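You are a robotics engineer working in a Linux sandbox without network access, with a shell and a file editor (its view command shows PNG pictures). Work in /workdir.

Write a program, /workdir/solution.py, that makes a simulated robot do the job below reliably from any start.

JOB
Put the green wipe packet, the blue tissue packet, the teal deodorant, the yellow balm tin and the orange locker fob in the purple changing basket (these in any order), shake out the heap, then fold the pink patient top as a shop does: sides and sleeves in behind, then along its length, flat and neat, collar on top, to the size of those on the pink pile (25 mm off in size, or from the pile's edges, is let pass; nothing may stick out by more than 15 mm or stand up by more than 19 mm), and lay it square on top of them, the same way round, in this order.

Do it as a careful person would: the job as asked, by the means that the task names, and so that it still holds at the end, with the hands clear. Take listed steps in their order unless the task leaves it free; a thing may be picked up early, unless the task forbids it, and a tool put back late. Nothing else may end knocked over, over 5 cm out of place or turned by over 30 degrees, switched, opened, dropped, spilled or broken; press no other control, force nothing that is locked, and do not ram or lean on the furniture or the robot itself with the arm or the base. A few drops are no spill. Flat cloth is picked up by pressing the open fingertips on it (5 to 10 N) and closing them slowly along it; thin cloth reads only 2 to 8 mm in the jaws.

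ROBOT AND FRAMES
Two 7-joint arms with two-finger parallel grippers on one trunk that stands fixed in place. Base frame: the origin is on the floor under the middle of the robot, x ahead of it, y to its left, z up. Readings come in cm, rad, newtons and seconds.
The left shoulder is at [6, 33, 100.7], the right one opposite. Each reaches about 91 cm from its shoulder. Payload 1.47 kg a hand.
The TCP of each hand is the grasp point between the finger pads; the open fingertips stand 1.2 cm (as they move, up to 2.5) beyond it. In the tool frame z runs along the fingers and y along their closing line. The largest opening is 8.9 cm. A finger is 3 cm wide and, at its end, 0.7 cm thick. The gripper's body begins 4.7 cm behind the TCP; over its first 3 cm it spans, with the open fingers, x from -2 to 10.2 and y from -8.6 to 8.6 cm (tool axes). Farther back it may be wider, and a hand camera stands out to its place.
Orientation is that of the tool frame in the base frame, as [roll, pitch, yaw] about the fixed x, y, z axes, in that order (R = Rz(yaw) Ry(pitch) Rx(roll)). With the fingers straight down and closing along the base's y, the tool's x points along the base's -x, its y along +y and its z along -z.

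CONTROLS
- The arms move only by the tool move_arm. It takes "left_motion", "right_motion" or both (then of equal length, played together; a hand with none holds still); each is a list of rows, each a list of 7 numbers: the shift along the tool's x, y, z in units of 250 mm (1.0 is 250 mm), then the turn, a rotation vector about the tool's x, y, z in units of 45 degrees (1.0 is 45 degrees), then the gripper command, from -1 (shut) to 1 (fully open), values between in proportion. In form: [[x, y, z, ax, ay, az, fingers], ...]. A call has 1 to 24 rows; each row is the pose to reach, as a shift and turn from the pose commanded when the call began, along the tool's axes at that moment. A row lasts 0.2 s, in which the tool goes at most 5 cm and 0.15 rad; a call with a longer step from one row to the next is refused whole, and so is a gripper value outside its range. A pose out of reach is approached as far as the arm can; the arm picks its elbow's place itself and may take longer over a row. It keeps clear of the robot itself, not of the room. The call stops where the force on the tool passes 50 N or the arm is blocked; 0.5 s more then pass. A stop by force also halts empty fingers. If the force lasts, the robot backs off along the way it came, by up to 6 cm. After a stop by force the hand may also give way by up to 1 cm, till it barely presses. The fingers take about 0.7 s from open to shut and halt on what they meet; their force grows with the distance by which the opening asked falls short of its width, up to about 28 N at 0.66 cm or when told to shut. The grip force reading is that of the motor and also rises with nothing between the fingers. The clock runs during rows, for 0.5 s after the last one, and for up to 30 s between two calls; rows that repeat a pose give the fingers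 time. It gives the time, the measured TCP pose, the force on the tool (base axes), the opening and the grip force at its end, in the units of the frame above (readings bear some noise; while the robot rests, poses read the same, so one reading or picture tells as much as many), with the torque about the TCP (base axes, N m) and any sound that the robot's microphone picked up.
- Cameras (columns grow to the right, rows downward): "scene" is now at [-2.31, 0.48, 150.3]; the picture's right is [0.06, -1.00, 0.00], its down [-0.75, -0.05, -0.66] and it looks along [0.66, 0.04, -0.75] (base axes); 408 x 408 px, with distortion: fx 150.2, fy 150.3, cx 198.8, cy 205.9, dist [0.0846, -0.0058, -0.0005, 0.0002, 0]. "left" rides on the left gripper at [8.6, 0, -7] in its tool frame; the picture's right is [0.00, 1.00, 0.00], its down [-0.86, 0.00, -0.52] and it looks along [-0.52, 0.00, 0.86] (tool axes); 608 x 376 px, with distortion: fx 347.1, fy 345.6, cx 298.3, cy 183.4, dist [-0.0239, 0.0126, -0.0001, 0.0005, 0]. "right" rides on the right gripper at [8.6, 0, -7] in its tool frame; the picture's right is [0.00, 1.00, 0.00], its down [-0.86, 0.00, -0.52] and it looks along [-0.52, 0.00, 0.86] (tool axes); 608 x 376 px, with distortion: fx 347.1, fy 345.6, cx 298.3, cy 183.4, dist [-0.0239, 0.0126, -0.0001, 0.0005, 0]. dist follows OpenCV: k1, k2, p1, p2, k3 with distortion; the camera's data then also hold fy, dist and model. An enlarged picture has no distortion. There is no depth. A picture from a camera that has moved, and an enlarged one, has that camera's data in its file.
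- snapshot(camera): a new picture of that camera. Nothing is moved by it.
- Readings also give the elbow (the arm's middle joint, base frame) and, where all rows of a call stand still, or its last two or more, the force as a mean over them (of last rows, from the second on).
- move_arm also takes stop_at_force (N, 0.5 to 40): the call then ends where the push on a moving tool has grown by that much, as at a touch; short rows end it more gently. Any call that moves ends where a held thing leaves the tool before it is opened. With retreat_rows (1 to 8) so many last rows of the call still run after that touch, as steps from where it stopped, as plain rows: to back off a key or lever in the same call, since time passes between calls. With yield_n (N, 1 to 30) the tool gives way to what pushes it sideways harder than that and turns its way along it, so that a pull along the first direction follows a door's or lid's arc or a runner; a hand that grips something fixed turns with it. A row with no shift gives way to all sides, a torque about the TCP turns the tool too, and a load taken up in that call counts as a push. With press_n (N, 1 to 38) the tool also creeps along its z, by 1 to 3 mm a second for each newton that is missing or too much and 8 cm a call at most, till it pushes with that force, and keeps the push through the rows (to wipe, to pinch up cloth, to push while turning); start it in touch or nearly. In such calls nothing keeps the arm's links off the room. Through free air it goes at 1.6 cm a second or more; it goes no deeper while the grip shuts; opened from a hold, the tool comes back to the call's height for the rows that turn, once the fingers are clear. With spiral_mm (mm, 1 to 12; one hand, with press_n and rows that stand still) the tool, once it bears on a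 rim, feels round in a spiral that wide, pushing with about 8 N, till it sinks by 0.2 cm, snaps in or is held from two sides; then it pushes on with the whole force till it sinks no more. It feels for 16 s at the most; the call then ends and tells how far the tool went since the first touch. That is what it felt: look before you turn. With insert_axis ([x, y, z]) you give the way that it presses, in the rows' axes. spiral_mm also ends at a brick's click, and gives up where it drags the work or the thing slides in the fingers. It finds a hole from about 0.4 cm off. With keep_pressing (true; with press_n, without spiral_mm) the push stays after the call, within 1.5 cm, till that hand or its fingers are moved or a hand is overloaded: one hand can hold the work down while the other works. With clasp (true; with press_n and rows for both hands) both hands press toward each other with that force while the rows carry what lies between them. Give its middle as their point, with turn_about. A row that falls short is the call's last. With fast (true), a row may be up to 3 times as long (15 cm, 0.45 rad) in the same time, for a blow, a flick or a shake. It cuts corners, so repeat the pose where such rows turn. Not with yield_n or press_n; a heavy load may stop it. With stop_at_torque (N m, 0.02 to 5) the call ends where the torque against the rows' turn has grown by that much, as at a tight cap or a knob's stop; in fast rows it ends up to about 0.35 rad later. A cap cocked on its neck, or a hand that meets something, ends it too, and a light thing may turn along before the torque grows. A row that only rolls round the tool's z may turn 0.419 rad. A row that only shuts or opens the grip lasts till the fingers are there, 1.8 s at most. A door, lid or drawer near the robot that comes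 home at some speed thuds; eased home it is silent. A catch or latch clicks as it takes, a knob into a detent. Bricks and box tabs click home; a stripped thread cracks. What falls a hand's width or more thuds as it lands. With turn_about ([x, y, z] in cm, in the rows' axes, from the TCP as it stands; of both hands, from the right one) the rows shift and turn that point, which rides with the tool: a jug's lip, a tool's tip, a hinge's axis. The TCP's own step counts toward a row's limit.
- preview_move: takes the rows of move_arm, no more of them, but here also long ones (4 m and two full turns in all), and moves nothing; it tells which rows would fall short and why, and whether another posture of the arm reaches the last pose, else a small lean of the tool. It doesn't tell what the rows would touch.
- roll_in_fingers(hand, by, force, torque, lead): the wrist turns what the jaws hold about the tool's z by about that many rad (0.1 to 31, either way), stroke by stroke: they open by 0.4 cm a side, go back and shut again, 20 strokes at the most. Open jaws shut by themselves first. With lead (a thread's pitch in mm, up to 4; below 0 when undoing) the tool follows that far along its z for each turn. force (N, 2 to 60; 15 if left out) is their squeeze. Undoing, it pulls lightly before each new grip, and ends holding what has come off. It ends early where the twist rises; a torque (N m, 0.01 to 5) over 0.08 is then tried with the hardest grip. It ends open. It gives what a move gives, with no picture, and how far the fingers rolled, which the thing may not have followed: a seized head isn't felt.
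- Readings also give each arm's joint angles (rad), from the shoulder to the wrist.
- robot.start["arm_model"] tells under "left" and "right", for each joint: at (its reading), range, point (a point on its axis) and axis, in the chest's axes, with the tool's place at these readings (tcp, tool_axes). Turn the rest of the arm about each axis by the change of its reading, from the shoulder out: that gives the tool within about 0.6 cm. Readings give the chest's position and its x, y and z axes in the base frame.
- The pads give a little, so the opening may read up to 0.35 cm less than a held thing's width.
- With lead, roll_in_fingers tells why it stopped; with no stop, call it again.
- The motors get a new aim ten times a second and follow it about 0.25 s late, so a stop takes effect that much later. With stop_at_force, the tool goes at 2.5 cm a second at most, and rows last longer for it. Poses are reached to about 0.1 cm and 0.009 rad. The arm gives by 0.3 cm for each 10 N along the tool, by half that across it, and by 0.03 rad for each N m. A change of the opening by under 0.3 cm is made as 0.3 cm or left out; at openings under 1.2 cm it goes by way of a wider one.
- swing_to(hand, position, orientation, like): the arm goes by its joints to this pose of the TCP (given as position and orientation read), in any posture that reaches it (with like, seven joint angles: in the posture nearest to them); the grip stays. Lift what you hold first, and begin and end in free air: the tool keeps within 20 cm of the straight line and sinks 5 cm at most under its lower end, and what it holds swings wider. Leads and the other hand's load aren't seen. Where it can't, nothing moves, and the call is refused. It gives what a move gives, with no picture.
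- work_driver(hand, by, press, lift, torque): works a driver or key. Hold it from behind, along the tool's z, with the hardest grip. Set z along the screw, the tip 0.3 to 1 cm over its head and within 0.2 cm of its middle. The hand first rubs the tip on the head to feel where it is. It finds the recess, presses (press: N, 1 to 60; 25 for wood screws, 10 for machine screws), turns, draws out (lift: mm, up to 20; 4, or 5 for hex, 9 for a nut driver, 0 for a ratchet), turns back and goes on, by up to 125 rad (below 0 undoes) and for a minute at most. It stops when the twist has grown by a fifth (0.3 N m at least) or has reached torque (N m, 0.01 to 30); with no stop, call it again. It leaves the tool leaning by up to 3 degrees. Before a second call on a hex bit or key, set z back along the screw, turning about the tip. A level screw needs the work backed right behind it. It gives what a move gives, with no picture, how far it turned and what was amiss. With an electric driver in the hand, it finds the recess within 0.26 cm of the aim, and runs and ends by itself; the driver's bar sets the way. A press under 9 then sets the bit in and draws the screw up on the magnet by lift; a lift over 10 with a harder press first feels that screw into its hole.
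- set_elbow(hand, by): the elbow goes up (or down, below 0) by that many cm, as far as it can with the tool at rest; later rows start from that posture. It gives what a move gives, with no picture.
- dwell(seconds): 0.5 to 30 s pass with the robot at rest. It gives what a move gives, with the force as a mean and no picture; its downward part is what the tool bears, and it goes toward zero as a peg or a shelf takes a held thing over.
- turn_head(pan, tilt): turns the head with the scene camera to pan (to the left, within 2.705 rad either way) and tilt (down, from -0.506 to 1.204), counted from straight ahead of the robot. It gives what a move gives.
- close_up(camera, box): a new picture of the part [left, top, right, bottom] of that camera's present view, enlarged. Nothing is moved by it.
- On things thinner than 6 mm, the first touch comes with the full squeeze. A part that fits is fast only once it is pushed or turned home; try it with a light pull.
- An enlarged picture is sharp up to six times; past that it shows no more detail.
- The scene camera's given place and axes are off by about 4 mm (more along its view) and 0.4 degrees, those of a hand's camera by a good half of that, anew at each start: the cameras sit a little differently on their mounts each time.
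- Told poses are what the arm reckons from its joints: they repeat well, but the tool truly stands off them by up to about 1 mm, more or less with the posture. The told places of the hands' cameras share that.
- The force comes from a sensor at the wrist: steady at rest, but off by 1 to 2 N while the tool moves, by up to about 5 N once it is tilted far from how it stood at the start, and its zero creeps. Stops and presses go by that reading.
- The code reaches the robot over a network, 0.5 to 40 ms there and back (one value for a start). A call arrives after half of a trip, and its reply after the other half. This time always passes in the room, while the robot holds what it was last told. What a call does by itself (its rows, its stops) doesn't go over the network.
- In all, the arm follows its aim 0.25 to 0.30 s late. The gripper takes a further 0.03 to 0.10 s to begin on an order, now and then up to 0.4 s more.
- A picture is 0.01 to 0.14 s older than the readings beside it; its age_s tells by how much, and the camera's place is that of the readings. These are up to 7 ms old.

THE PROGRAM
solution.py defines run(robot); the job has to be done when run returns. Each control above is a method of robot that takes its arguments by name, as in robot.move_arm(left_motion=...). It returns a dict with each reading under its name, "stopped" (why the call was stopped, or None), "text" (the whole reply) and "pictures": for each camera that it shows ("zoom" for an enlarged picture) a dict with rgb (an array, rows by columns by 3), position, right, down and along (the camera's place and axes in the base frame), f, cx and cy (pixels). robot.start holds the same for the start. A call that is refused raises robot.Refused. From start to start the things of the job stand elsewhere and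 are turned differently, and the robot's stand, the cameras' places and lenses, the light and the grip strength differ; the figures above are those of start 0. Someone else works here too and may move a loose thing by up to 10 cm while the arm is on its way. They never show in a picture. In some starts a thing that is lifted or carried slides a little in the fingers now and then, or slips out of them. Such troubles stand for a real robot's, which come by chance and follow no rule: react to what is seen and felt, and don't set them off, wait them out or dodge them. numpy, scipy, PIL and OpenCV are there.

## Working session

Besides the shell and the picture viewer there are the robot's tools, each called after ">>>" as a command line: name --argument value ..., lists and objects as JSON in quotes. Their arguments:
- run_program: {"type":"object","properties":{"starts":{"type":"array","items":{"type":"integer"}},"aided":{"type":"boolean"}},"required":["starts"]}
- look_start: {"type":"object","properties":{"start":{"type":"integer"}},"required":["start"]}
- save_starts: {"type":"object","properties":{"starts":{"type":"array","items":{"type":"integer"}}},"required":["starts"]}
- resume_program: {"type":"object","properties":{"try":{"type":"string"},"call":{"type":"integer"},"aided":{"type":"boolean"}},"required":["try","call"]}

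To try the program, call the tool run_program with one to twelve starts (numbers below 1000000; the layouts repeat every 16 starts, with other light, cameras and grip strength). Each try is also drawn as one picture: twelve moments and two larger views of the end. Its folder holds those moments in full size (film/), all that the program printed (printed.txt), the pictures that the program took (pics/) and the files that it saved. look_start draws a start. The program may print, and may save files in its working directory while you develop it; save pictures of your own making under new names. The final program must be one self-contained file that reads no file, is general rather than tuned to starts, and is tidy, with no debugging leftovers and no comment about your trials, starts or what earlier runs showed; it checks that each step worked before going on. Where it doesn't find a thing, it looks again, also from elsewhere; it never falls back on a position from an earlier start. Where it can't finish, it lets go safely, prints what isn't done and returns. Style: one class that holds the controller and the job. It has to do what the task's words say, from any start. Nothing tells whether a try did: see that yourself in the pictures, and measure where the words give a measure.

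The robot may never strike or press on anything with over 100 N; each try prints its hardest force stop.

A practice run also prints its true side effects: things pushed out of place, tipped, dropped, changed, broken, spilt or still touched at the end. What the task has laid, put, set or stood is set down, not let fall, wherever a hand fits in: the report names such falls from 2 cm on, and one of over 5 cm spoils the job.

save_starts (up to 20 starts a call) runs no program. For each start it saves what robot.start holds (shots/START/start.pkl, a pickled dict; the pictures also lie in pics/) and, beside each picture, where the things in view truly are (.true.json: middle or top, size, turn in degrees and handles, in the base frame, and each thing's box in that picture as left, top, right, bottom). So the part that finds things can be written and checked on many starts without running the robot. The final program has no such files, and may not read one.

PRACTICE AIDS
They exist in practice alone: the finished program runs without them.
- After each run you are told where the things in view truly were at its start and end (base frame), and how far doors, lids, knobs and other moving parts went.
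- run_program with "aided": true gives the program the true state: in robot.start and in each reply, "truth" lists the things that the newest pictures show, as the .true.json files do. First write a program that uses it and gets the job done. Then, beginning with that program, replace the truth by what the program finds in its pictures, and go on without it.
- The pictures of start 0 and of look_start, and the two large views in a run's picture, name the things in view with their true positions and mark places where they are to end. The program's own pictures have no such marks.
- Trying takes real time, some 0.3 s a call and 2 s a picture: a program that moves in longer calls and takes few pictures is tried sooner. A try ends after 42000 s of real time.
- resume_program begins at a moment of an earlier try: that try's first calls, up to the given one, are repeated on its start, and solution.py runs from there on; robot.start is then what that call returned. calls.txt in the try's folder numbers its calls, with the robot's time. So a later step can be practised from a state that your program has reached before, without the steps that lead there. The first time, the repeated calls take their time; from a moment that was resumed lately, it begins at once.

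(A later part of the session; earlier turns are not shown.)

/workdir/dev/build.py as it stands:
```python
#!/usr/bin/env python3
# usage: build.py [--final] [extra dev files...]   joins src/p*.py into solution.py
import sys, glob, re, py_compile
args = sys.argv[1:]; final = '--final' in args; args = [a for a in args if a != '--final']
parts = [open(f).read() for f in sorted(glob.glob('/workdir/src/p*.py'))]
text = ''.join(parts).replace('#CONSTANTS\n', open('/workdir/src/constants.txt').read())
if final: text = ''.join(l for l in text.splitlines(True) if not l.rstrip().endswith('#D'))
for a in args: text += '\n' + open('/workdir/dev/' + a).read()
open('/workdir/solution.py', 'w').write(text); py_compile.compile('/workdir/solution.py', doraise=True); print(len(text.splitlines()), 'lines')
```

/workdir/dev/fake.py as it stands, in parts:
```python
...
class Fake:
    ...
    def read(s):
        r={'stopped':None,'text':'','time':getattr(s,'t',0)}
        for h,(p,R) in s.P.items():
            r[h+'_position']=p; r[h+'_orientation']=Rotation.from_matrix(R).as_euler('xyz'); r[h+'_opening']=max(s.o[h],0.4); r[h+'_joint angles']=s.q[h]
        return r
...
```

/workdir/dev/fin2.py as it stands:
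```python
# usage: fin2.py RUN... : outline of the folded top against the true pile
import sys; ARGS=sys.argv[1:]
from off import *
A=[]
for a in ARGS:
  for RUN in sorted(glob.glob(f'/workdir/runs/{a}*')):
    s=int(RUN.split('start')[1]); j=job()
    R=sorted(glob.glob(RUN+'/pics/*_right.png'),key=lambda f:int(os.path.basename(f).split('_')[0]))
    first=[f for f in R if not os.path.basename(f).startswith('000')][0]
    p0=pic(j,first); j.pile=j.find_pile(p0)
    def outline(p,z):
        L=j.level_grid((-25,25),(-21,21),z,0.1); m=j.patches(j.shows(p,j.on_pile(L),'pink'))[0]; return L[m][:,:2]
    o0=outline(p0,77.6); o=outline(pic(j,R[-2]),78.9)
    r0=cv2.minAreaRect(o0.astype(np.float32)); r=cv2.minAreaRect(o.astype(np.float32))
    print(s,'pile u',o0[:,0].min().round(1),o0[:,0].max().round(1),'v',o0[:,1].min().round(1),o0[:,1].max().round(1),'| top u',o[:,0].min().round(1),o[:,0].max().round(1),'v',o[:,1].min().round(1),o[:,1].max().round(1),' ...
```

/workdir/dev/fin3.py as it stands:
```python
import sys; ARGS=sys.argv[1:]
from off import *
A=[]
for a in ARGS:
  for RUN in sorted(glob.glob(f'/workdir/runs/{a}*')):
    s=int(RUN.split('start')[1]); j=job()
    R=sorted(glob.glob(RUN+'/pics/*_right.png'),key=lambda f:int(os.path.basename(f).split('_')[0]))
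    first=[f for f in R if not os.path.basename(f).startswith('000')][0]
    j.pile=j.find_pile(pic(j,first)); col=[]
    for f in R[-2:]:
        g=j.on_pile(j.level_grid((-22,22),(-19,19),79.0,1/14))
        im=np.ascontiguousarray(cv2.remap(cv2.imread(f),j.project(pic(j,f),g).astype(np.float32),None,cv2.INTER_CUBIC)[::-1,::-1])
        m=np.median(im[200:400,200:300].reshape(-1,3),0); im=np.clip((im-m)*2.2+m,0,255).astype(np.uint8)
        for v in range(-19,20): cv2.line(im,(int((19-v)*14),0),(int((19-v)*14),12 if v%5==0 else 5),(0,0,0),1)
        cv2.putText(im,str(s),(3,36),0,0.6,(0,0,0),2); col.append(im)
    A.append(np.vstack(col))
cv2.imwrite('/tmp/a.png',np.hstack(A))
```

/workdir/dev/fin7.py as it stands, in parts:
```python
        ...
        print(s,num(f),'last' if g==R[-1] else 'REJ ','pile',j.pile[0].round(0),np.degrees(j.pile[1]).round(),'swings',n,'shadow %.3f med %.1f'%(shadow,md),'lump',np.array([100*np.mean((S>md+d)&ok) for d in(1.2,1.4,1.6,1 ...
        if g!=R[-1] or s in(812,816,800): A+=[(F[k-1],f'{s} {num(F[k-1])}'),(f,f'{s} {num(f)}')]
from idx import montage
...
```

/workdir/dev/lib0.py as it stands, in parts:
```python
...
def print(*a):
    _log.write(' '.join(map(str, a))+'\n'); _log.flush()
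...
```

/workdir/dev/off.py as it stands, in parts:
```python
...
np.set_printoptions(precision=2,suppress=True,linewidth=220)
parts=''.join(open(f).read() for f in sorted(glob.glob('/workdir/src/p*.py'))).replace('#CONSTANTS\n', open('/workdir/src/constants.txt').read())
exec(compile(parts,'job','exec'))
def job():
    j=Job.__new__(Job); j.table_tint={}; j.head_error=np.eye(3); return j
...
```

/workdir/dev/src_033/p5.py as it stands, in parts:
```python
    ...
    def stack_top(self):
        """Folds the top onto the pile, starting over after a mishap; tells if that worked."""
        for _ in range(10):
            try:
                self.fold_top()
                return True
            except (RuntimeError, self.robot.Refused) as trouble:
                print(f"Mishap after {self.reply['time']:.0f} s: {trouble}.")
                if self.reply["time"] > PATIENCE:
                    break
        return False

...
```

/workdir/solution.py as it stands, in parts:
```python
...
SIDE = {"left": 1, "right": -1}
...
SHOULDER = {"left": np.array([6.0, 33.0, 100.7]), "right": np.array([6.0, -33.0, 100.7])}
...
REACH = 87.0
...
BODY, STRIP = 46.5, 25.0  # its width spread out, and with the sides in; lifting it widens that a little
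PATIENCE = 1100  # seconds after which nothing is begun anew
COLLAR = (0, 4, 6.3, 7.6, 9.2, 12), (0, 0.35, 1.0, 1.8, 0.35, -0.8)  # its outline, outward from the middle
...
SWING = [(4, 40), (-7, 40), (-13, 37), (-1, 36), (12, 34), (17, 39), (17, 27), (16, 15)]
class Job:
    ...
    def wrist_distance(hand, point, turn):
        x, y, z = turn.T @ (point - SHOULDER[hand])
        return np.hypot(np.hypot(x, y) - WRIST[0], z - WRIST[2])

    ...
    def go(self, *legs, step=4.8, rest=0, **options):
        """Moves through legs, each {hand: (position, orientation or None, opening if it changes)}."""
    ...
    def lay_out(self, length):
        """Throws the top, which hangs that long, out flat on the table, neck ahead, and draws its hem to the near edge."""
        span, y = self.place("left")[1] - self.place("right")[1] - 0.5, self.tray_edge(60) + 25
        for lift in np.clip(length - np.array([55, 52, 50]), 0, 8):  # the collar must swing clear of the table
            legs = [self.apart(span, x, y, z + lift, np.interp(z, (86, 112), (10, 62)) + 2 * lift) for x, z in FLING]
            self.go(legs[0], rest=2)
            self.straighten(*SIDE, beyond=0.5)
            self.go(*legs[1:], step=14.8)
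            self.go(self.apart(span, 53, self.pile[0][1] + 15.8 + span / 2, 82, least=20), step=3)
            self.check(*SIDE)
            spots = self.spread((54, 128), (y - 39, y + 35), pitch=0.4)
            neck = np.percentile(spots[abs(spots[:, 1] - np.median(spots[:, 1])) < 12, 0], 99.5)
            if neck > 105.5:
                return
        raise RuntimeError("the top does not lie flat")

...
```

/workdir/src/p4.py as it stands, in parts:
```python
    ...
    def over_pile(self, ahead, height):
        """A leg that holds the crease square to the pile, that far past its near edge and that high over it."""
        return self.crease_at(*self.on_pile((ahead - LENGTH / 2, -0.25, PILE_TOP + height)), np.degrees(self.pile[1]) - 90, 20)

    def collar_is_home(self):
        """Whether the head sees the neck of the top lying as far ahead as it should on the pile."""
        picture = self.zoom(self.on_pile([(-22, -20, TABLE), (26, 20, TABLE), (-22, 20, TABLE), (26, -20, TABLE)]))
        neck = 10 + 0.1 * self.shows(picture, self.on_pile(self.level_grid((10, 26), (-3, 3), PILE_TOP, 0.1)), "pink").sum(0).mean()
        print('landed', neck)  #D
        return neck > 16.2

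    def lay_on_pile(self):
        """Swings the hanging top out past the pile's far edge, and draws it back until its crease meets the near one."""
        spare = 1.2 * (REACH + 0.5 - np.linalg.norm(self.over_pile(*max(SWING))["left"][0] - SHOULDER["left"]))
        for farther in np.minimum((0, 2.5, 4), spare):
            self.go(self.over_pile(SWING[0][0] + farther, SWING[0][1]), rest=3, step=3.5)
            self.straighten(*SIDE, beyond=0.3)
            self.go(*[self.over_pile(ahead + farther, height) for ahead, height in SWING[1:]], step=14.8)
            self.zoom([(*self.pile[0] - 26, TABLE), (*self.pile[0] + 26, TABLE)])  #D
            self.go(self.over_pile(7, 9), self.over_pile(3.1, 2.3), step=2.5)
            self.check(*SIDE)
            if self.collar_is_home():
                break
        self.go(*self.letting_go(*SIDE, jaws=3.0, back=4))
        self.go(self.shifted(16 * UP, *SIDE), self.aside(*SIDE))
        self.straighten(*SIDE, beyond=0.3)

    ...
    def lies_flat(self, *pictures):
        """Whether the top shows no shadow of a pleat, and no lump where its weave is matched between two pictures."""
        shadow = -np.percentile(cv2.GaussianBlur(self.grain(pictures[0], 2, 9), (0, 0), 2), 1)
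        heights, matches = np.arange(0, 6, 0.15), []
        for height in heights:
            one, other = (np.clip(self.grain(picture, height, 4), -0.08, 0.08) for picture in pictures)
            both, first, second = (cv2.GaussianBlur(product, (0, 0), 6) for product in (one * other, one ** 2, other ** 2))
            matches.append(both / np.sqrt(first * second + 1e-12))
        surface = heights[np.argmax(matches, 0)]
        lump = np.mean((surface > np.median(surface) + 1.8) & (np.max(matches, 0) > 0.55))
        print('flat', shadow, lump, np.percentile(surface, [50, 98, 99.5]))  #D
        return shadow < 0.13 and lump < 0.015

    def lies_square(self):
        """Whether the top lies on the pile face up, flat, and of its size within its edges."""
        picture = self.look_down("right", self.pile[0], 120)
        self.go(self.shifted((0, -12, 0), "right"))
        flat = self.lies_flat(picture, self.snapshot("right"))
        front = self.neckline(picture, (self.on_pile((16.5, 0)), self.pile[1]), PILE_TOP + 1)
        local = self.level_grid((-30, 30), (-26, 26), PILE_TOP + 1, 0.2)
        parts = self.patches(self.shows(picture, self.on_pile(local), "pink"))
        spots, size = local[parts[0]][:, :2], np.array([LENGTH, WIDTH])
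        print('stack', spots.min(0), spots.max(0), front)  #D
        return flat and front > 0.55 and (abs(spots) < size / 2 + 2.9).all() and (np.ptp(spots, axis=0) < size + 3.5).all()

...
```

```bash
cd /workdir && for r in runs/033_start809 runs/033_start808 runs/034_start815 runs/034_start818 runs/034_start817; do echo $r; stat -c '%y %n' $r/solution.py $r/calls.txt $r/film.png $(ls $r/pics/*.png | sed -n '4p;40p;$p') | cut -c1-19,36-; done
cp -r src dev/src_034 && python3 - <<'EOF'
def sub(f,a,b):
    t=open(f).read(); assert t.count(a)==1,(f,a,t.count(a)); open(f,'w').write(t.replace(a,b))
p='src/p4.py'
sub(p,'''        spare = 1.2 * (REACH + 0.5 - np.linalg.norm(self.over_pile(*max(SWING))["left"][0] - SHOULDER["left"]))
''','''        spares = [1.2 * (REACH + 0.5 - np.linalg.norm(self.over_pile(*row)["left"][0] - SHOULDER["left"])) for row in SWING]
''')
sub(p,'''np.minimum((0, 2.5, 4), spare):
            self.go(self.over_pile(SWING[0][0] + farther, SWING[0][1]), rest=3, step=3.5)''','''np.minimum((0.7, 2.5, 4), min(spares) + 2):
            legs = [self.over_pile(ahead + min(farther, spare), height) for (ahead, height), spare in zip(SWING, spares)]
            self.go(legs[0], rest=3, step=3.5)''')
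sub(p,'self.go(*[self.over_pile(ahead + farther, height) for ahead, height in SWING[1:]], step=14.8)','self.go(*legs[1:], step=14.8)')
sub(p,'return neck > 16.2','return neck > 17.1')
sub(p,'surface > np.median(surface) + 1.8','surface > min(np.median(surface), 2.1) + 1.8')
sub(p,'(abs(spots) < size / 2 + 2.9).all() and (np.ptp(spots, axis=0) < size + 3.5).all()','(abs(spots) < size / 2 + 2.5).all() and (np.ptp(spots, axis=0) < size + 3.3).all()')
sub('src/constants.txt','PATIENCE = 1100  # seconds after which nothing is begun anew','LAST_RESTART, PATIENCE = 1020, 1130  # seconds after which no new fold is begun, and the hem is no longer sought')
sub('src/p5.py','self.reply["time"] > PATIENCE','self.reply["time"] > LAST_RESTART')
EOF
cd dev && python3 - <<'EOF'
from off import *
j=job()
for pile in [((74.5,-31.9),-1.6),((73.8,-28.9),-9.4),((72.7,-30.5),-1.7),((75.4,-28.7),-3.8),((71.2,-23.2),-3)]:
  j.pile=(np.array(pile[0]),np.radians(pile[1])); j.slant={'left':36,'right':14}; j.fold={'right':6.8,'left':-6.8}
  spares=[1.2*(REACH+.5-np.linalg.norm(j.over_pile(*r)['left'][0]-SHOULDER['left'])) for r in SWING]; print(pile,np.round(spares,1))
  for name,fs in [('old',np.minimum((0,),min(spares))),('new',np.minimum((.7,2.5,4),min(spares)+2))]:
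    for f in fs:
        legs=[j.over_pile(a+min(f,s),h) for (a,h),s in zip(SWING,spares)]
        need=[max(max(np.linalg.norm(b[h][0]-a[h][0])/14.8,Rotation.from_matrix(a[h][1].T@b[h][1]).magnitude()*33/14.8) for h in SIDE) for a,b in zip(legs,legs[1:])]
        print('  ',name,round(f,1),'wrist',np.round([j.wrist_distance('left',*l['left']) for l in legs],1),'rows',np.round(need,2))
EOF
```

```text
runs/033_start809
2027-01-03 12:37:13 runs/033_start809/solution.py
1970-01-01 00:00:00 runs/033_start809/calls.txt
1970-01-01 00:00:00 runs/033_start809/film.png
1970-01-01 00:00:00 runs/033_start809/pics/005_scene.png
1970-01-01 00:00:00 runs/033_start809/pics/126_zoom.png
1970-01-01 00:00:00 runs/033_start809/pics/746_right.png
runs/033_start808
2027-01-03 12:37:40 runs/033_start808/solution.py
1970-01-01 00:00:00 runs/033_start808/calls.txt
1970-01-01 00:00:00 runs/033_start808/film.png
1970-01-01 00:00:00 runs/033_start808/pics/005_scene.png
1970-01-01 00:00:00 runs/033_start808/pics/134_zoom.png
1970-01-01 00:00:00 runs/033_start808/pics/252_right.png
runs/034_start815
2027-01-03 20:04:06 runs/034_start815/solution.py
1970-01-01 00:00:00 runs/034_start815/calls.txt
1970-01-01 00:00:00 runs/034_start815/film.png
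1970-01-01 00:00:00 runs/034_start815/pics/005_scene.png
1970-01-01 00:00:00 runs/034_start815/pics/132_zoom.png
1970-01-01 00:00:00 runs/034_start815/pics/619_right.png
runs/034_start818
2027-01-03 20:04:33 runs/034_start818/solution.py
1970-01-01 00:00:00 runs/034_start818/calls.txt
1970-01-01 00:00:00 runs/034_start818/film.png
1970-01-01 00:00:00 runs/034_start818/pics/005_scene.png
1970-01-01 00:00:00 runs/034_start818/pics/135_zoom.png
1970-01-01 00:00:00 runs/034_start818/pics/254_right.png
runs/034_start817
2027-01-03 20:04:35 runs/034_start817/solution.py
1970-01-01 00:00:00 runs/034_start817/calls.txt
1970-01-01 00:00:00 runs/034_start817/film.png
1970-01-01 00:00:00 runs/034_start817/pics/005_scene.png
1970-01-01 00:00:00 runs/034_start817/pics/125_zoom.png
1970-01-01 00:00:00 runs/034_start817/pics/470_right.png
((74.5, -31.9), -1.6) [ 8.7 16.9 22.  13.5  3.5 -1.4  0.1  0.8]
   old -1.4 wrist [63.2 58.9 54.1 60.4 63.3 63.3 63.1 63.1] rows [0.74 0.45 0.81 0.89 0.97 0.81 0.81]
   new 0.6 wrist [63.1 60.1 55.1 61.6 63.2 63.3 63.2 63.2] rows [0.74 0.45 0.81 0.93 0.74 0.82 0.81]
   new 0.6 wrist [63.1 60.1 55.1 61.6 63.2 63.3 63.2 63.2] rows [0.74 0.45 0.81 0.93 0.74 0.82 0.81]
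   new 0.6 wrist [63.1 60.1 55.1 61.6 63.2 63.3 63.2 63.2] rows [0.74 0.45 0.81 0.93 0.74 0.82 0.81]
((73.8, -28.9), -9.4) [12.1 22.1 28.3 17.8  6.   0.5  2.1  2.8]
   old 0.0 wrist [63.1 57.2 51.4 59.3 63.3 63.2 63.3 63.3] rows [0.74 0.45 0.81 0.89 0.93 0.81 0.81]
   new 0.7 wrist [63.  57.7 51.8 59.9 63.3 63.3 63.2 63.2] rows [0.74 0.45 0.81 0.89 0.93 0.81 0.81]
   new 2.5 wrist [63.1 58.9 53.  61.2 63.1 63.3 63.2 63.1] rows [0.74 0.45 0.81 0.97 0.7  0.82 0.81]
   new 2.5 wrist [63.1 58.9 53.1 61.2 63.1 63.3 63.2 63.1] rows [0.74 0.45 0.81 0.97 0.7  0.82 0.81]
((72.7, -30.5), -1.7) [11.1 19.5 24.6 16.1  6.   1.   2.6  3.2]
   old 0.0 wrist [63.  57.8 53.  59.2 63.2 63.2 63.2 63.3] rows [0.74 0.45 0.81 0.89 0.9  0.81 0.81]
   new 0.7 wrist [63.2 58.2 53.3 59.7 63.2 63.1 63.1 63.1] rows [0.74 0.45 0.81 0.89 0.93 0.81 0.81]
   new 2.5 wrist [63.2 59.3 54.2 60.9 63.2 63.2 63.1 63.1] rows [0.74 0.45 0.81 0.89 0.78 0.82 0.81]
   new 3.0 wrist [63.2 59.6 54.5 61.2 63.1 63.2 63.2 63.1] rows [0.74 0.45 0.81 0.9  0.7  0.82 0.81]
((75.4, -28.7), -3.8) [10.6 19.8 25.4 15.9  5.  -0.1  1.4  2.1]
   old -0.1 wrist [63.2 58.  52.7 59.8 63.1 63.3 63.1 63.2] rows [0.74 0.45 0.81 0.89 0.93 0.81 0.81]
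   new 0.7 wrist [63.1 58.5 53.2 60.4 63.2 63.3 63.2 63.3] rows [0.74 0.45 0.81 0.89 0.86 0.81 0.81]
   new 1.9 wrist [63.  59.3 53.8 61.2 63.1 63.3 63.2 63.3] rows [0.74 0.45 0.81 0.93 0.7  0.81 0.81]
   new 1.9 wrist [63.  59.3 53.8 61.2 63.1 63.3 63.2 63.3] rows [0.74 0.45 0.81 0.93 0.7  0.81 0.81]
((71.2, -23.2), -3) [18.3 27.5 33.1 23.8 12.5  7.1  8.8  9.8]
   old 0.0 wrist [59.8 52.7 47.4 54.1 62.6 63.  63.  60.1] rows [0.74 0.45 0.81 0.89 0.7  0.81 0.81]
   new 0.7 wrist [60.3 53.1 47.8 54.6 63.2 63.3 63.3 60.7] rows [0.74 0.45 0.81 0.89 0.74 0.81 0.81]
   new 2.5 wrist [61.5 54.2 48.8 55.8 63.3 63.2 63.2 62.3] rows [0.74 0.45 0.81 0.89 0.78 0.81 0.81]
   new 4.0 wrist [62.6 55.2 49.7 56.9 63.2 63.1 63.  63. ] rows [0.74 0.45 0.81 0.89 0.82 0.81 0.81]
```

```bash
cd /workdir && python3 dev/build.py --final && diff solution.py dev/final_034.py; cp solution.py dev/final_035.py; cd dev && timeout 100 python3 fake.py 0 2>&1 | tail -6; cd .. && cmp solution.py dev/final_035.py
```

```text
1081 lines
42c42
< LAST_RESTART, PATIENCE = 1020, 1130  # seconds after which no new fold is begun, and the hem is no longer sought
---
> PATIENCE = 1100  # seconds after which nothing is begun anew
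968c968
<         return neck > 17.1
---
>         return neck > 16.2
972,975c972,974
<         spares = [1.2 * (REACH + 0.5 - np.linalg.norm(self.over_pile(*row)["left"][0] - SHOULDER["left"])) for row in SWING]
<         for farther in np.minimum((0.7, 2.5, 4), min(spares) + 2):
<             legs = [self.over_pile(ahead + min(farther, spare), height) for (ahead, height), spare in zip(SWING, spares)]
<             self.go(legs[0], rest=3, step=3.5)
---
>         spare = 1.2 * (REACH + 0.5 - np.linalg.norm(self.over_pile(*max(SWING))["left"][0] - SHOULDER["left"]))
>         for farther in np.minimum((0, 2.5, 4), spare):
>             self.go(self.over_pile(SWING[0][0] + farther, SWING[0][1]), rest=3, step=3.5)
977c976
<             self.go(*legs[1:], step=14.8)
---
>             self.go(*[self.over_pile(ahead + farther, height) for ahead, height in SWING[1:]], step=14.8)
1013c1012
<         lump = np.mean((surface > min(np.median(surface), 2.1) + 1.8) & (np.max(matches, 0) > 0.55))
---
>         lump = np.mean((surface > np.median(surface) + 1.8) & (np.max(matches, 0) > 0.55))
1025c1024
<         return flat and front > 0.55 and (abs(spots) < size / 2 + 2.5).all() and (np.ptp(spots, axis=0) < size + 3.3).all()
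---
>         return flat and front > 0.55 and (abs(spots) < size / 2 + 2.9).all() and (np.ptp(spots, axis=0) < size + 3.5).all()
1049c1048
<                 if self.reply["time"] > LAST_RESTART:
---
>                 if self.reply["time"] > PATIENCE:
0 (74.3, -31.5, -2) True
fast ['lay_out', 'lay_out'] 13
fast ['lay_on_pile', 'fold_top'] 7
fast ['lay_on_pile', 'fold_top'] 7
fast ['lay_on_pile', 'fold_top'] 7
time 245
```

>>> run_program --starts '[822,823,824,825,828,832]' --aided false

```text
start 822: the program ran to its end; ended at 1187 s after 563 calls; force stops 0; side effects: none; picture: runs/035_start822/film.png
truly, at the start (base frame, cm): green wipe packet middle [59.4, 33.0, 75.4], turned -9.0 degrees; cubicle basket top [60.1, 53.4, 74.4], turned -90.0 degrees; blue tissue packet middle [58.3, 25.6, 75.5], turned -9.0 degrees; teal deodorant middle [57.2, 18.7, 77.5], turned -99.0 degrees; yellow balm tin middle [56.2, 12.4, 75.5], turned -99.0 degrees; orange locker fob middle [55.2, 6.0, 75.2], turned -99.0 degrees; pink patient top middle [80.2, 14.3, 78.4], its own corners (two of the hem, then the upper outer ends) [[70.8, 13.4, 74.4], [81.2, 16.1, 74.2], [72.1, 1.7, 75.2], [73.3, 20.2, 74.1]], the middle of its top edge [91.1, 11.1, 74.5], 12% lying open; toiletries tray middle [57.3, 19.7, 74.4], turned -99.0 degrees; purple changing basket middle [60.1, 53.4, 76.5], turned -90.0 degrees
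truly, at the end (base frame, cm): green wipe packet middle [63.1, 49.0, 75.4], turned 0.0 degrees; cubicle basket top [60.1, 53.4, 74.4], turned -90.0 degrees; blue tissue packet middle [63.0, 57.7, 75.5], turned 1.0 degrees; teal deodorant middle [55.7, 59.0, 77.5], turned -100.0 degrees; yellow balm tin middle [56.2, 47.9, 75.5], turned -99.0 degrees; orange locker fob middle [56.3, 53.1, 75.2], turned -90.0 degrees; pink patient top middle [72.0, 14.3, 76.7], its own corners (two of the hem, then the upper outer ends) [[76.3, -4.1, 76.5], [74.7, -5.7, 74.1], [61.0, 21.9, 74.8], [70.1, 23.2, 77.6]], the middle of its top edge [70.6, 30.6, 80.0], 21% lying open; purple changing basket middle [60.1, 53.4, 76.5], turned -90.0 degrees
Mishap after 392 s: the top does not lie square on the pile.
Mishap after 788 s: the top does not lie square on the pile.
Mishap after 1177 s: the hem's corners were not found.
Not done: the top is not folded on the pile.

start 823: the program ran to its end; ended at 1305 s after 637 calls; force stops 0; side effects: none; picture: runs/035_start823/film.png
truly, at the start (base frame, cm): green wipe packet middle [59.3, 32.5, 75.4], turned -7.0 degrees; cubicle basket top [67.9, 52.1, 74.4], turned -94.0 degrees; blue tissue packet middle [58.4, 25.0, 75.5], turned -7.0 degrees; teal deodorant middle [57.5, 18.1, 77.5], turned -97.0 degrees; yellow balm tin middle [56.7, 11.8, 75.5], turned -97.0 degrees; orange locker fob middle [55.9, 5.4, 75.2], turned -97.0 degrees; pink patient top middle [81.8, 9.8, 78.4], its own corners (two of the hem, then the upper outer ends) [[91.2, 10.6, 74.4], [80.8, 7.9, 74.2], [89.9, 22.3, 75.2], [88.7, 3.8, 74.1]], the middle of its top edge [70.9, 12.9, 74.5], 12% lying open; folded pink top middle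 [74.4, -29.7, 77.3], turned -92.0 degrees; toiletries tray middle [57.6, 19.1, 74.4], turned -97.0 degrees; folded pink top middle [75.0, -30.3, 75.4], turned -95.0 degrees; linen tray middle [75.2, -30.2, 74.4], turned -94.0 degrees
truly, at the end (base frame, cm): green wipe packet middle [70.5, 47.9, 75.4], turned -4.0 degrees; cubicle basket top [67.9, 52.1, 74.4], turned -94.0 degrees; blue tissue packet middle [70.8, 56.6, 75.5], turned -3.0 degrees; teal deodorant middle [63.9, 58.4, 77.5], turned -102.0 degrees; yellow balm tin middle [63.4, 47.2, 75.5], turned -103.0 degrees; orange locker fob middle [64.0, 52.6, 75.2], turned -93.0 degrees; pink patient top middle [73.0, -30.0, 79.4], its own corners (two of the hem, then the upper outer ends) [[89.8, -21.7, 79.2], [88.4, -38.1, 78.6], [81.4, -26.3, 79.3], [81.0, -30.0, 78.8]], the middle of its top edge [90.4, -32.5, 78.5], 28% lying open; purple changing basket middle [67.9, 52.1, 76.5], turned -94.0 degrees
truly, parts that move: disinfectant spray trigger turns from 0 (shut) to 22 (open) degrees: -0 at the start, -0 to -0 on the way, -0 at the end
Mishap after 277 s: the top is not in the fingers.
Mishap after 382 s: the top is not in the fingers.
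Mishap after 738 s: the top is not in the fingers.

start 824: the program ran to its end; ended at 487 s after 262 calls; force stops 0; side effects: none; picture: runs/035_start824/film.png
truly, at the start (base frame, cm): green wipe packet middle [57.2, 31.8, 75.4], turned -2.0 degrees; cubicle basket top [59.0, 48.3, 74.4], turned -91.0 degrees; blue tissue packet middle [56.9, 24.3, 75.5], turned -2.0 degrees; teal deodorant middle [56.6, 17.3, 77.5], turned -92.0 degrees; yellow balm tin middle [56.3, 10.9, 75.5], turned -92.0 degrees; orange locker fob middle [56.1, 4.5, 75.2], turned -92.0 degrees; pink patient top middle [80.2, 14.3, 78.4], its own corners (two of the hem, then the upper outer ends) [[70.8, 13.4, 74.4], [81.2, 16.1, 74.2], [72.1, 1.7, 75.2], [73.3, 20.2, 74.1]], the middle of its top edge [91.1, 11.1, 74.5], 12% lying open; toiletries tray middle [56.7, 18.3, 74.4], turned -92.0 degrees; purple changing basket middle [59.0, 48.3, 76.5], turned -91.0 degrees
truly, at the end (base frame, cm): green wipe packet middle [61.9, 43.8, 75.4], turned -1.0 degrees; cubicle basket top [59.0, 48.3, 74.4], turned -91.0 degrees; blue tissue packet middle [62.1, 52.4, 75.5], turned -2.0 degrees; teal deodorant middle [54.8, 53.8, 77.5], turned -95.0 degrees; yellow balm tin middle [54.9, 42.8, 75.5], turned -94.0 degrees; orange locker fob middle [55.2, 48.2, 75.2], turned -92.0 degrees; pink patient top middle [70.2, -30.5, 79.7], its own corners (two of the hem, then the upper outer ends) [[84.7, -24.8, 78.7], [83.1, -41.5, 78.5], [77.4, -28.0, 81.1], [76.0, -33.7, 79.3]], the middle of its top edge [89.1, -31.4, 78.5], 29% lying open; purple changing basket middle [59.0, 48.3, 76.5], turned -91.0 degrees

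start 825: the program ran to its end; ended at 780 s after 388 calls; force stops 0; side effects: none; picture: runs/035_start825/film.png
truly, at the start (base frame, cm): green wipe packet middle [56.3, 33.7, 75.4], turned -4.0 degrees; cubicle basket top [64.9, 53.2, 74.4], turned -61.0 degrees; blue tissue packet middle [55.9, 26.2, 75.5], turned -4.0 degrees; teal deodorant middle [55.4, 19.2, 77.5], turned -94.0 degrees; yellow balm tin middle [55.0, 12.8, 75.5], turned -94.0 degrees; orange locker fob middle [54.6, 6.4, 75.2], turned -94.0 degrees; pink patient top middle [80.2, 14.3, 78.4], its own corners (two of the hem, then the upper outer ends) [[70.8, 13.4, 74.4], [81.2, 16.1, 74.2], [72.1, 1.7, 75.2], [73.3, 20.2, 74.1]], the middle of its top edge [91.1, 11.1, 74.5], 12% lying open; toiletries tray middle [55.5, 20.2, 74.4], turned -94.0 degrees
truly, at the end (base frame, cm): green wipe packet middle [69.4, 51.1, 75.4], turned 29.0 degrees; cubicle basket top [64.9, 53.2, 74.4], turned -61.0 degrees; blue tissue packet middle [65.1, 58.9, 75.5], turned 30.0 degrees; teal deodorant middle [58.1, 56.5, 77.5], turned -65.0 degrees; yellow balm tin middle [64.0, 46.9, 75.5], turned -65.0 degrees; orange locker fob middle [61.3, 51.4, 75.2], turned -61.0 degrees; pink patient top middle [70.9, -30.7, 79.6], its own corners (two of the hem, then the upper outer ends) [[85.8, -27.5, 80.3], [85.4, -40.4, 78.8], [78.1, -28.2, 79.4], [77.9, -31.7, 78.8]], the middle of its top edge [89.0, -33.5, 78.5], 28% lying open; purple changing basket middle [64.9, 53.2, 76.5], turned -61.0 degrees
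Mishap after 428 s: the collar is not where it should be.

start 828: the program ran to its end; ended at 461 s after 252 calls; force stops 0; side effects: none; picture: runs/035_start828/film.png
truly, at the start (base frame, cm): green wipe packet middle [57.3, 32.1, 75.4], turned 0.0 degrees; cubicle basket top [65.9, 52.0, 74.4], turned -114.0 degrees; blue tissue packet middle [57.3, 24.6, 75.5], turned 0.0 degrees; teal deodorant middle [57.2, 17.6, 77.5], turned -90.0 degrees; yellow balm tin middle [57.2, 11.2, 75.5], turned -90.0 degrees; orange locker fob middle [57.2, 4.8, 75.2], turned -90.0 degrees; pink patient top middle [80.2, 14.3, 78.4], its own corners (two of the hem, then the upper outer ends) [[70.8, 13.4, 74.4], [81.2, 16.1, 74.2], [72.1, 1.7, 75.2], [73.3, 20.2, 74.1]], the middle of its top edge [91.1, 11.1, 74.5], 12% lying open; toiletries tray middle [57.2, 18.6, 74.4], turned -90.0 degrees; folded pink top middle [73.9, -28.8, 77.3], turned -100.0 degrees; folded pink top middle [74.4, -29.5, 75.4], turned -102.0 degrees
truly, at the end (base frame, cm): green wipe packet middle [66.6, 47.0, 75.4], turned -24.0 degrees; cubicle basket top [65.9, 52.0, 74.4], turned -114.0 degrees; blue tissue packet middle [70.1, 55.0, 75.5], turned -24.0 degrees; teal deodorant middle [64.2, 59.2, 77.5], turned -114.0 degrees; yellow balm tin middle [59.9, 48.8, 75.5], turned -115.0 degrees; orange locker fob middle [61.8, 53.9, 75.2], turned -113.0 degrees; pink patient top middle [72.8, -28.6, 79.5], its own corners (two of the hem, then the upper outer ends) [[84.2, -27.0, 80.4], [84.5, -36.7, 79.9], [81.6, -27.9, 80.4], [80.8, -31.1, 78.8]], the middle of its top edge [90.3, -33.8, 78.5], 29% lying open; purple changing basket middle [65.9, 52.0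, 76.5], turned -114.0 degrees

start 832: the program ran to its end; ended at 414 s after 216 calls; force stops 0; side effects: none; picture: runs/035_start832/film.png
truly, at the start (base frame, cm): green wipe packet middle [56.7, 31.9, 75.4], turned -4.0 degrees; blue tissue packet middle [56.2, 24.5, 75.5], turned -4.0 degrees; teal deodorant middle [55.7, 17.5, 77.5], turned -94.0 degrees; yellow balm tin middle [55.3, 11.1, 75.5], turned -94.0 degrees; orange locker fob middle [54.8, 4.7, 75.2], turned -94.0 degrees; pink patient top middle [80.2, 14.3, 78.4], its own corners (two of the hem, then the upper outer ends) [[70.8, 13.4, 74.4], [81.2, 16.1, 74.2], [72.1, 1.7, 75.2], [73.3, 20.2, 74.1]], the middle of its top edge [91.1, 11.1, 74.5], 12% lying open; toiletries tray middle [55.8, 18.5, 74.4], turned -94.0 degrees
truly, at the end (base frame, cm): green wipe packet middle [67.7, 47.4, 75.4], turned -22.0 degrees; cubicle basket top [66.6, 53.0, 74.4], turned -111.0 degrees; blue tissue packet middle [70.8, 55.9, 75.5], turned -21.0 degrees; teal deodorant middle [64.3, 59.9, 77.5], turned -115.0 degrees; yellow balm tin middle [60.8, 49.1, 75.5], turned -116.0 degrees; orange locker fob middle [62.8, 54.0, 75.2], turned -111.0 degrees; pink patient top middle [74.2, -31.8, 79.5], its own corners (two of the hem, then the upper outer ends) [[86.7, -29.7, 79.1], [84.6, -44.1, 79.2], [82.0, -32.0, 80.5], [86.6, -30.5, 80.3]], the middle of its top edge [93.5, -33.3, 77.2], 31% lying open; purple changing basket middle [66.6, 53.0, 76.5], turned -111.0 degrees
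```

```bash
cd /workdir/dev && sed -i 's/s in(812,816,800)/s in(822,832,824)/' fin7.py && (python3 fin7.py 035 & (G="035_start823 035_start824 035_start825 035_start828 035_start832"; python3 fin.py $G && python3 fin2.py $G && python3 fin4.py $G && python3 fin3.py $G); wait)
```

```text
822 252 REJ  pile [ 72. -30.] 6.0 swings 1 shadow 0.064 med 2.9 lump [0.1 0.  0.  0. ] abs [19.3 12.3  3.1] lo [-19.  -13.8] hi [18.8 14.4] size [37.8 28.2]
822 440 last pile [ 72. -30.] 6.0 swings 1 shadow 0.067 med 3.4 lump [14.   8.4  2.8  0. ] abs [47.9 44.2 36.5] lo [-18.4 -13.8] hi [19.  14.8] size [37.4 28.6]
823 694 last pile [ 74. -30.] -3.0 swings 1 shadow 0.064 med 1.6 lump [0. 0. 0. 0.] abs [0. 0. 0.] lo [-18.4 -15.8] hi [18.  13.8] size [36.4 29.6]
824 301 last pile [ 72. -31.] -0.0 swings 1 shadow 0.060 med 2.2 lump [0. 0. 0. 0.] abs [0. 0. 0.] lo [-18.6 -14.4] hi [18.4 14.8] size [37.  29.2]
828 291 last pile [ 73. -29.] -9.0 swings 1 shadow 0.062 med 2.2 lump [0. 0. 0. 0.] abs [0. 0. 0.] lo [-18.2 -14.6] hi [19. 14.] size [37.2 28.6]
832 251 last pile [ 74. -32.] -1.0 swings 1 shadow 0.056 med 1.8 lump [0. 0. 0. 0.] abs [0. 0. 0.] lo [-17.8 -15. ] hi [20.  15.8] size [37.8 30.8]
035_start823 pile [ 74.48 -30.01] -2.9 misfit 0.48 ['694_right.png', '696_right.png']
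    823 med 1.7 p90 2.3 p99 2.8
035_start824 pile [ 71.83 -30.97] -0.4 misfit 0.45 ['301_right.png', '303_right.png']
    824 med 1.9 p90 2.8 p99 3.1
035_start825 pile [ 72.46 -30.79] -2.6 misfit 0.4 ['435_right.png', '438_right.png']
    825 med 2.3 p90 2.9 p99 3.4
035_start828 pile [ 73.51 -29.23] -9.6 misfit 0.38 ['291_right.png', '293_right.png']
    828 med 2.2 p90 2.9 p99 3.4
035_start832 pile [ 74.13 -31.88] -1.0 misfit 0.56 ['251_right.png', '253_right.png']
    832 med 1.6 p90 2.3 p99 2.9
823 pile u -18.1 17.4 v -14.2 14.1 | top u -18.8 18.1 v -16.1 13.9 size [36.9 30. ] minrect [30.  36.1] cam [-0.6 -0.2] 130.0
824 pile u -18.0 17.6 v -14.2 14.2 | top u -18.8 18.6 v -14.7 14.9 size [37.4 29.6] minrect [29.5 37.3] cam [-0.6 -0.1] 130.1
825 pile u -18.2 17.6 v -14.2 14.2 | top u -18.7 18.2 v -15.1 14.2 size [36.9 29.3] minrect [29.2 36.7] cam [-0.7  0.1] 130.2
828 pile u -18.2 17.6 v -14.3 14.2 | top u -18.4 19.2 v -14.8 14.3 size [37.6 29.1] minrect [29.1 37.4] cam [-0.5 -0.3] 130.0
832 pile u -18.0 17.5 v -14.2 14.1 | top u -17.9 20.3 v -15.3 15.9 size [38.2 31.2] minrect [31.2 38.2] cam [-0.6 -0.2] 130.1
823 left [13.7 13.8 13.6 13.7 13.6 13.7 13.7] right [-13.4 -13.7 -14.3 -14.9 -15.3 -15.8 -15.8] | width 29.8 over pile 1.7 bulge(pile frame) [0.1 1. ] bulge(own) [0.7 0.5]
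824 left [13.9 14.  14.5 14.8 14.8 14.6 14.2] right [-13.6 -13.6 -13.9 -14.4 -14.7 -14.9 -14.8] | width 29.7 over pile 0.6 bulge(pile frame) [0.2 0.5] bulge(own) [0.4 0.4]
825 left [13.5 13.4 13.7 13.9 14.1 14.1 13.9] right [-13.8 -14.  -14.6 -14.8 -15.  -15.1 -15.1] | width 29.3 over pile 0.8 bulge(pile frame) [0.3 0.3] bulge(own) [0.5 0.1]
828 left [13.9 14.1 13.7 13.7 14.  14.  14.1] right [-13.3 -13.4 -13.7 -14.1 -14.5 -14.6 -14.9] | width 29.0 over pile 0.6 bulge(pile frame) [0.2 0.8] bulge(own) [0.6 0.4]
832 left [13.7 14.1 14.2 14.6 15.2 15.9 16.2] right [-13.2 -13.5 -14.2 -14.6 -15.1 -15.2 -15.1] | width 31.4 over pile 1.9 bulge(pile frame) [1.6 0.6] bulge(own) [1.6 0.7]
```

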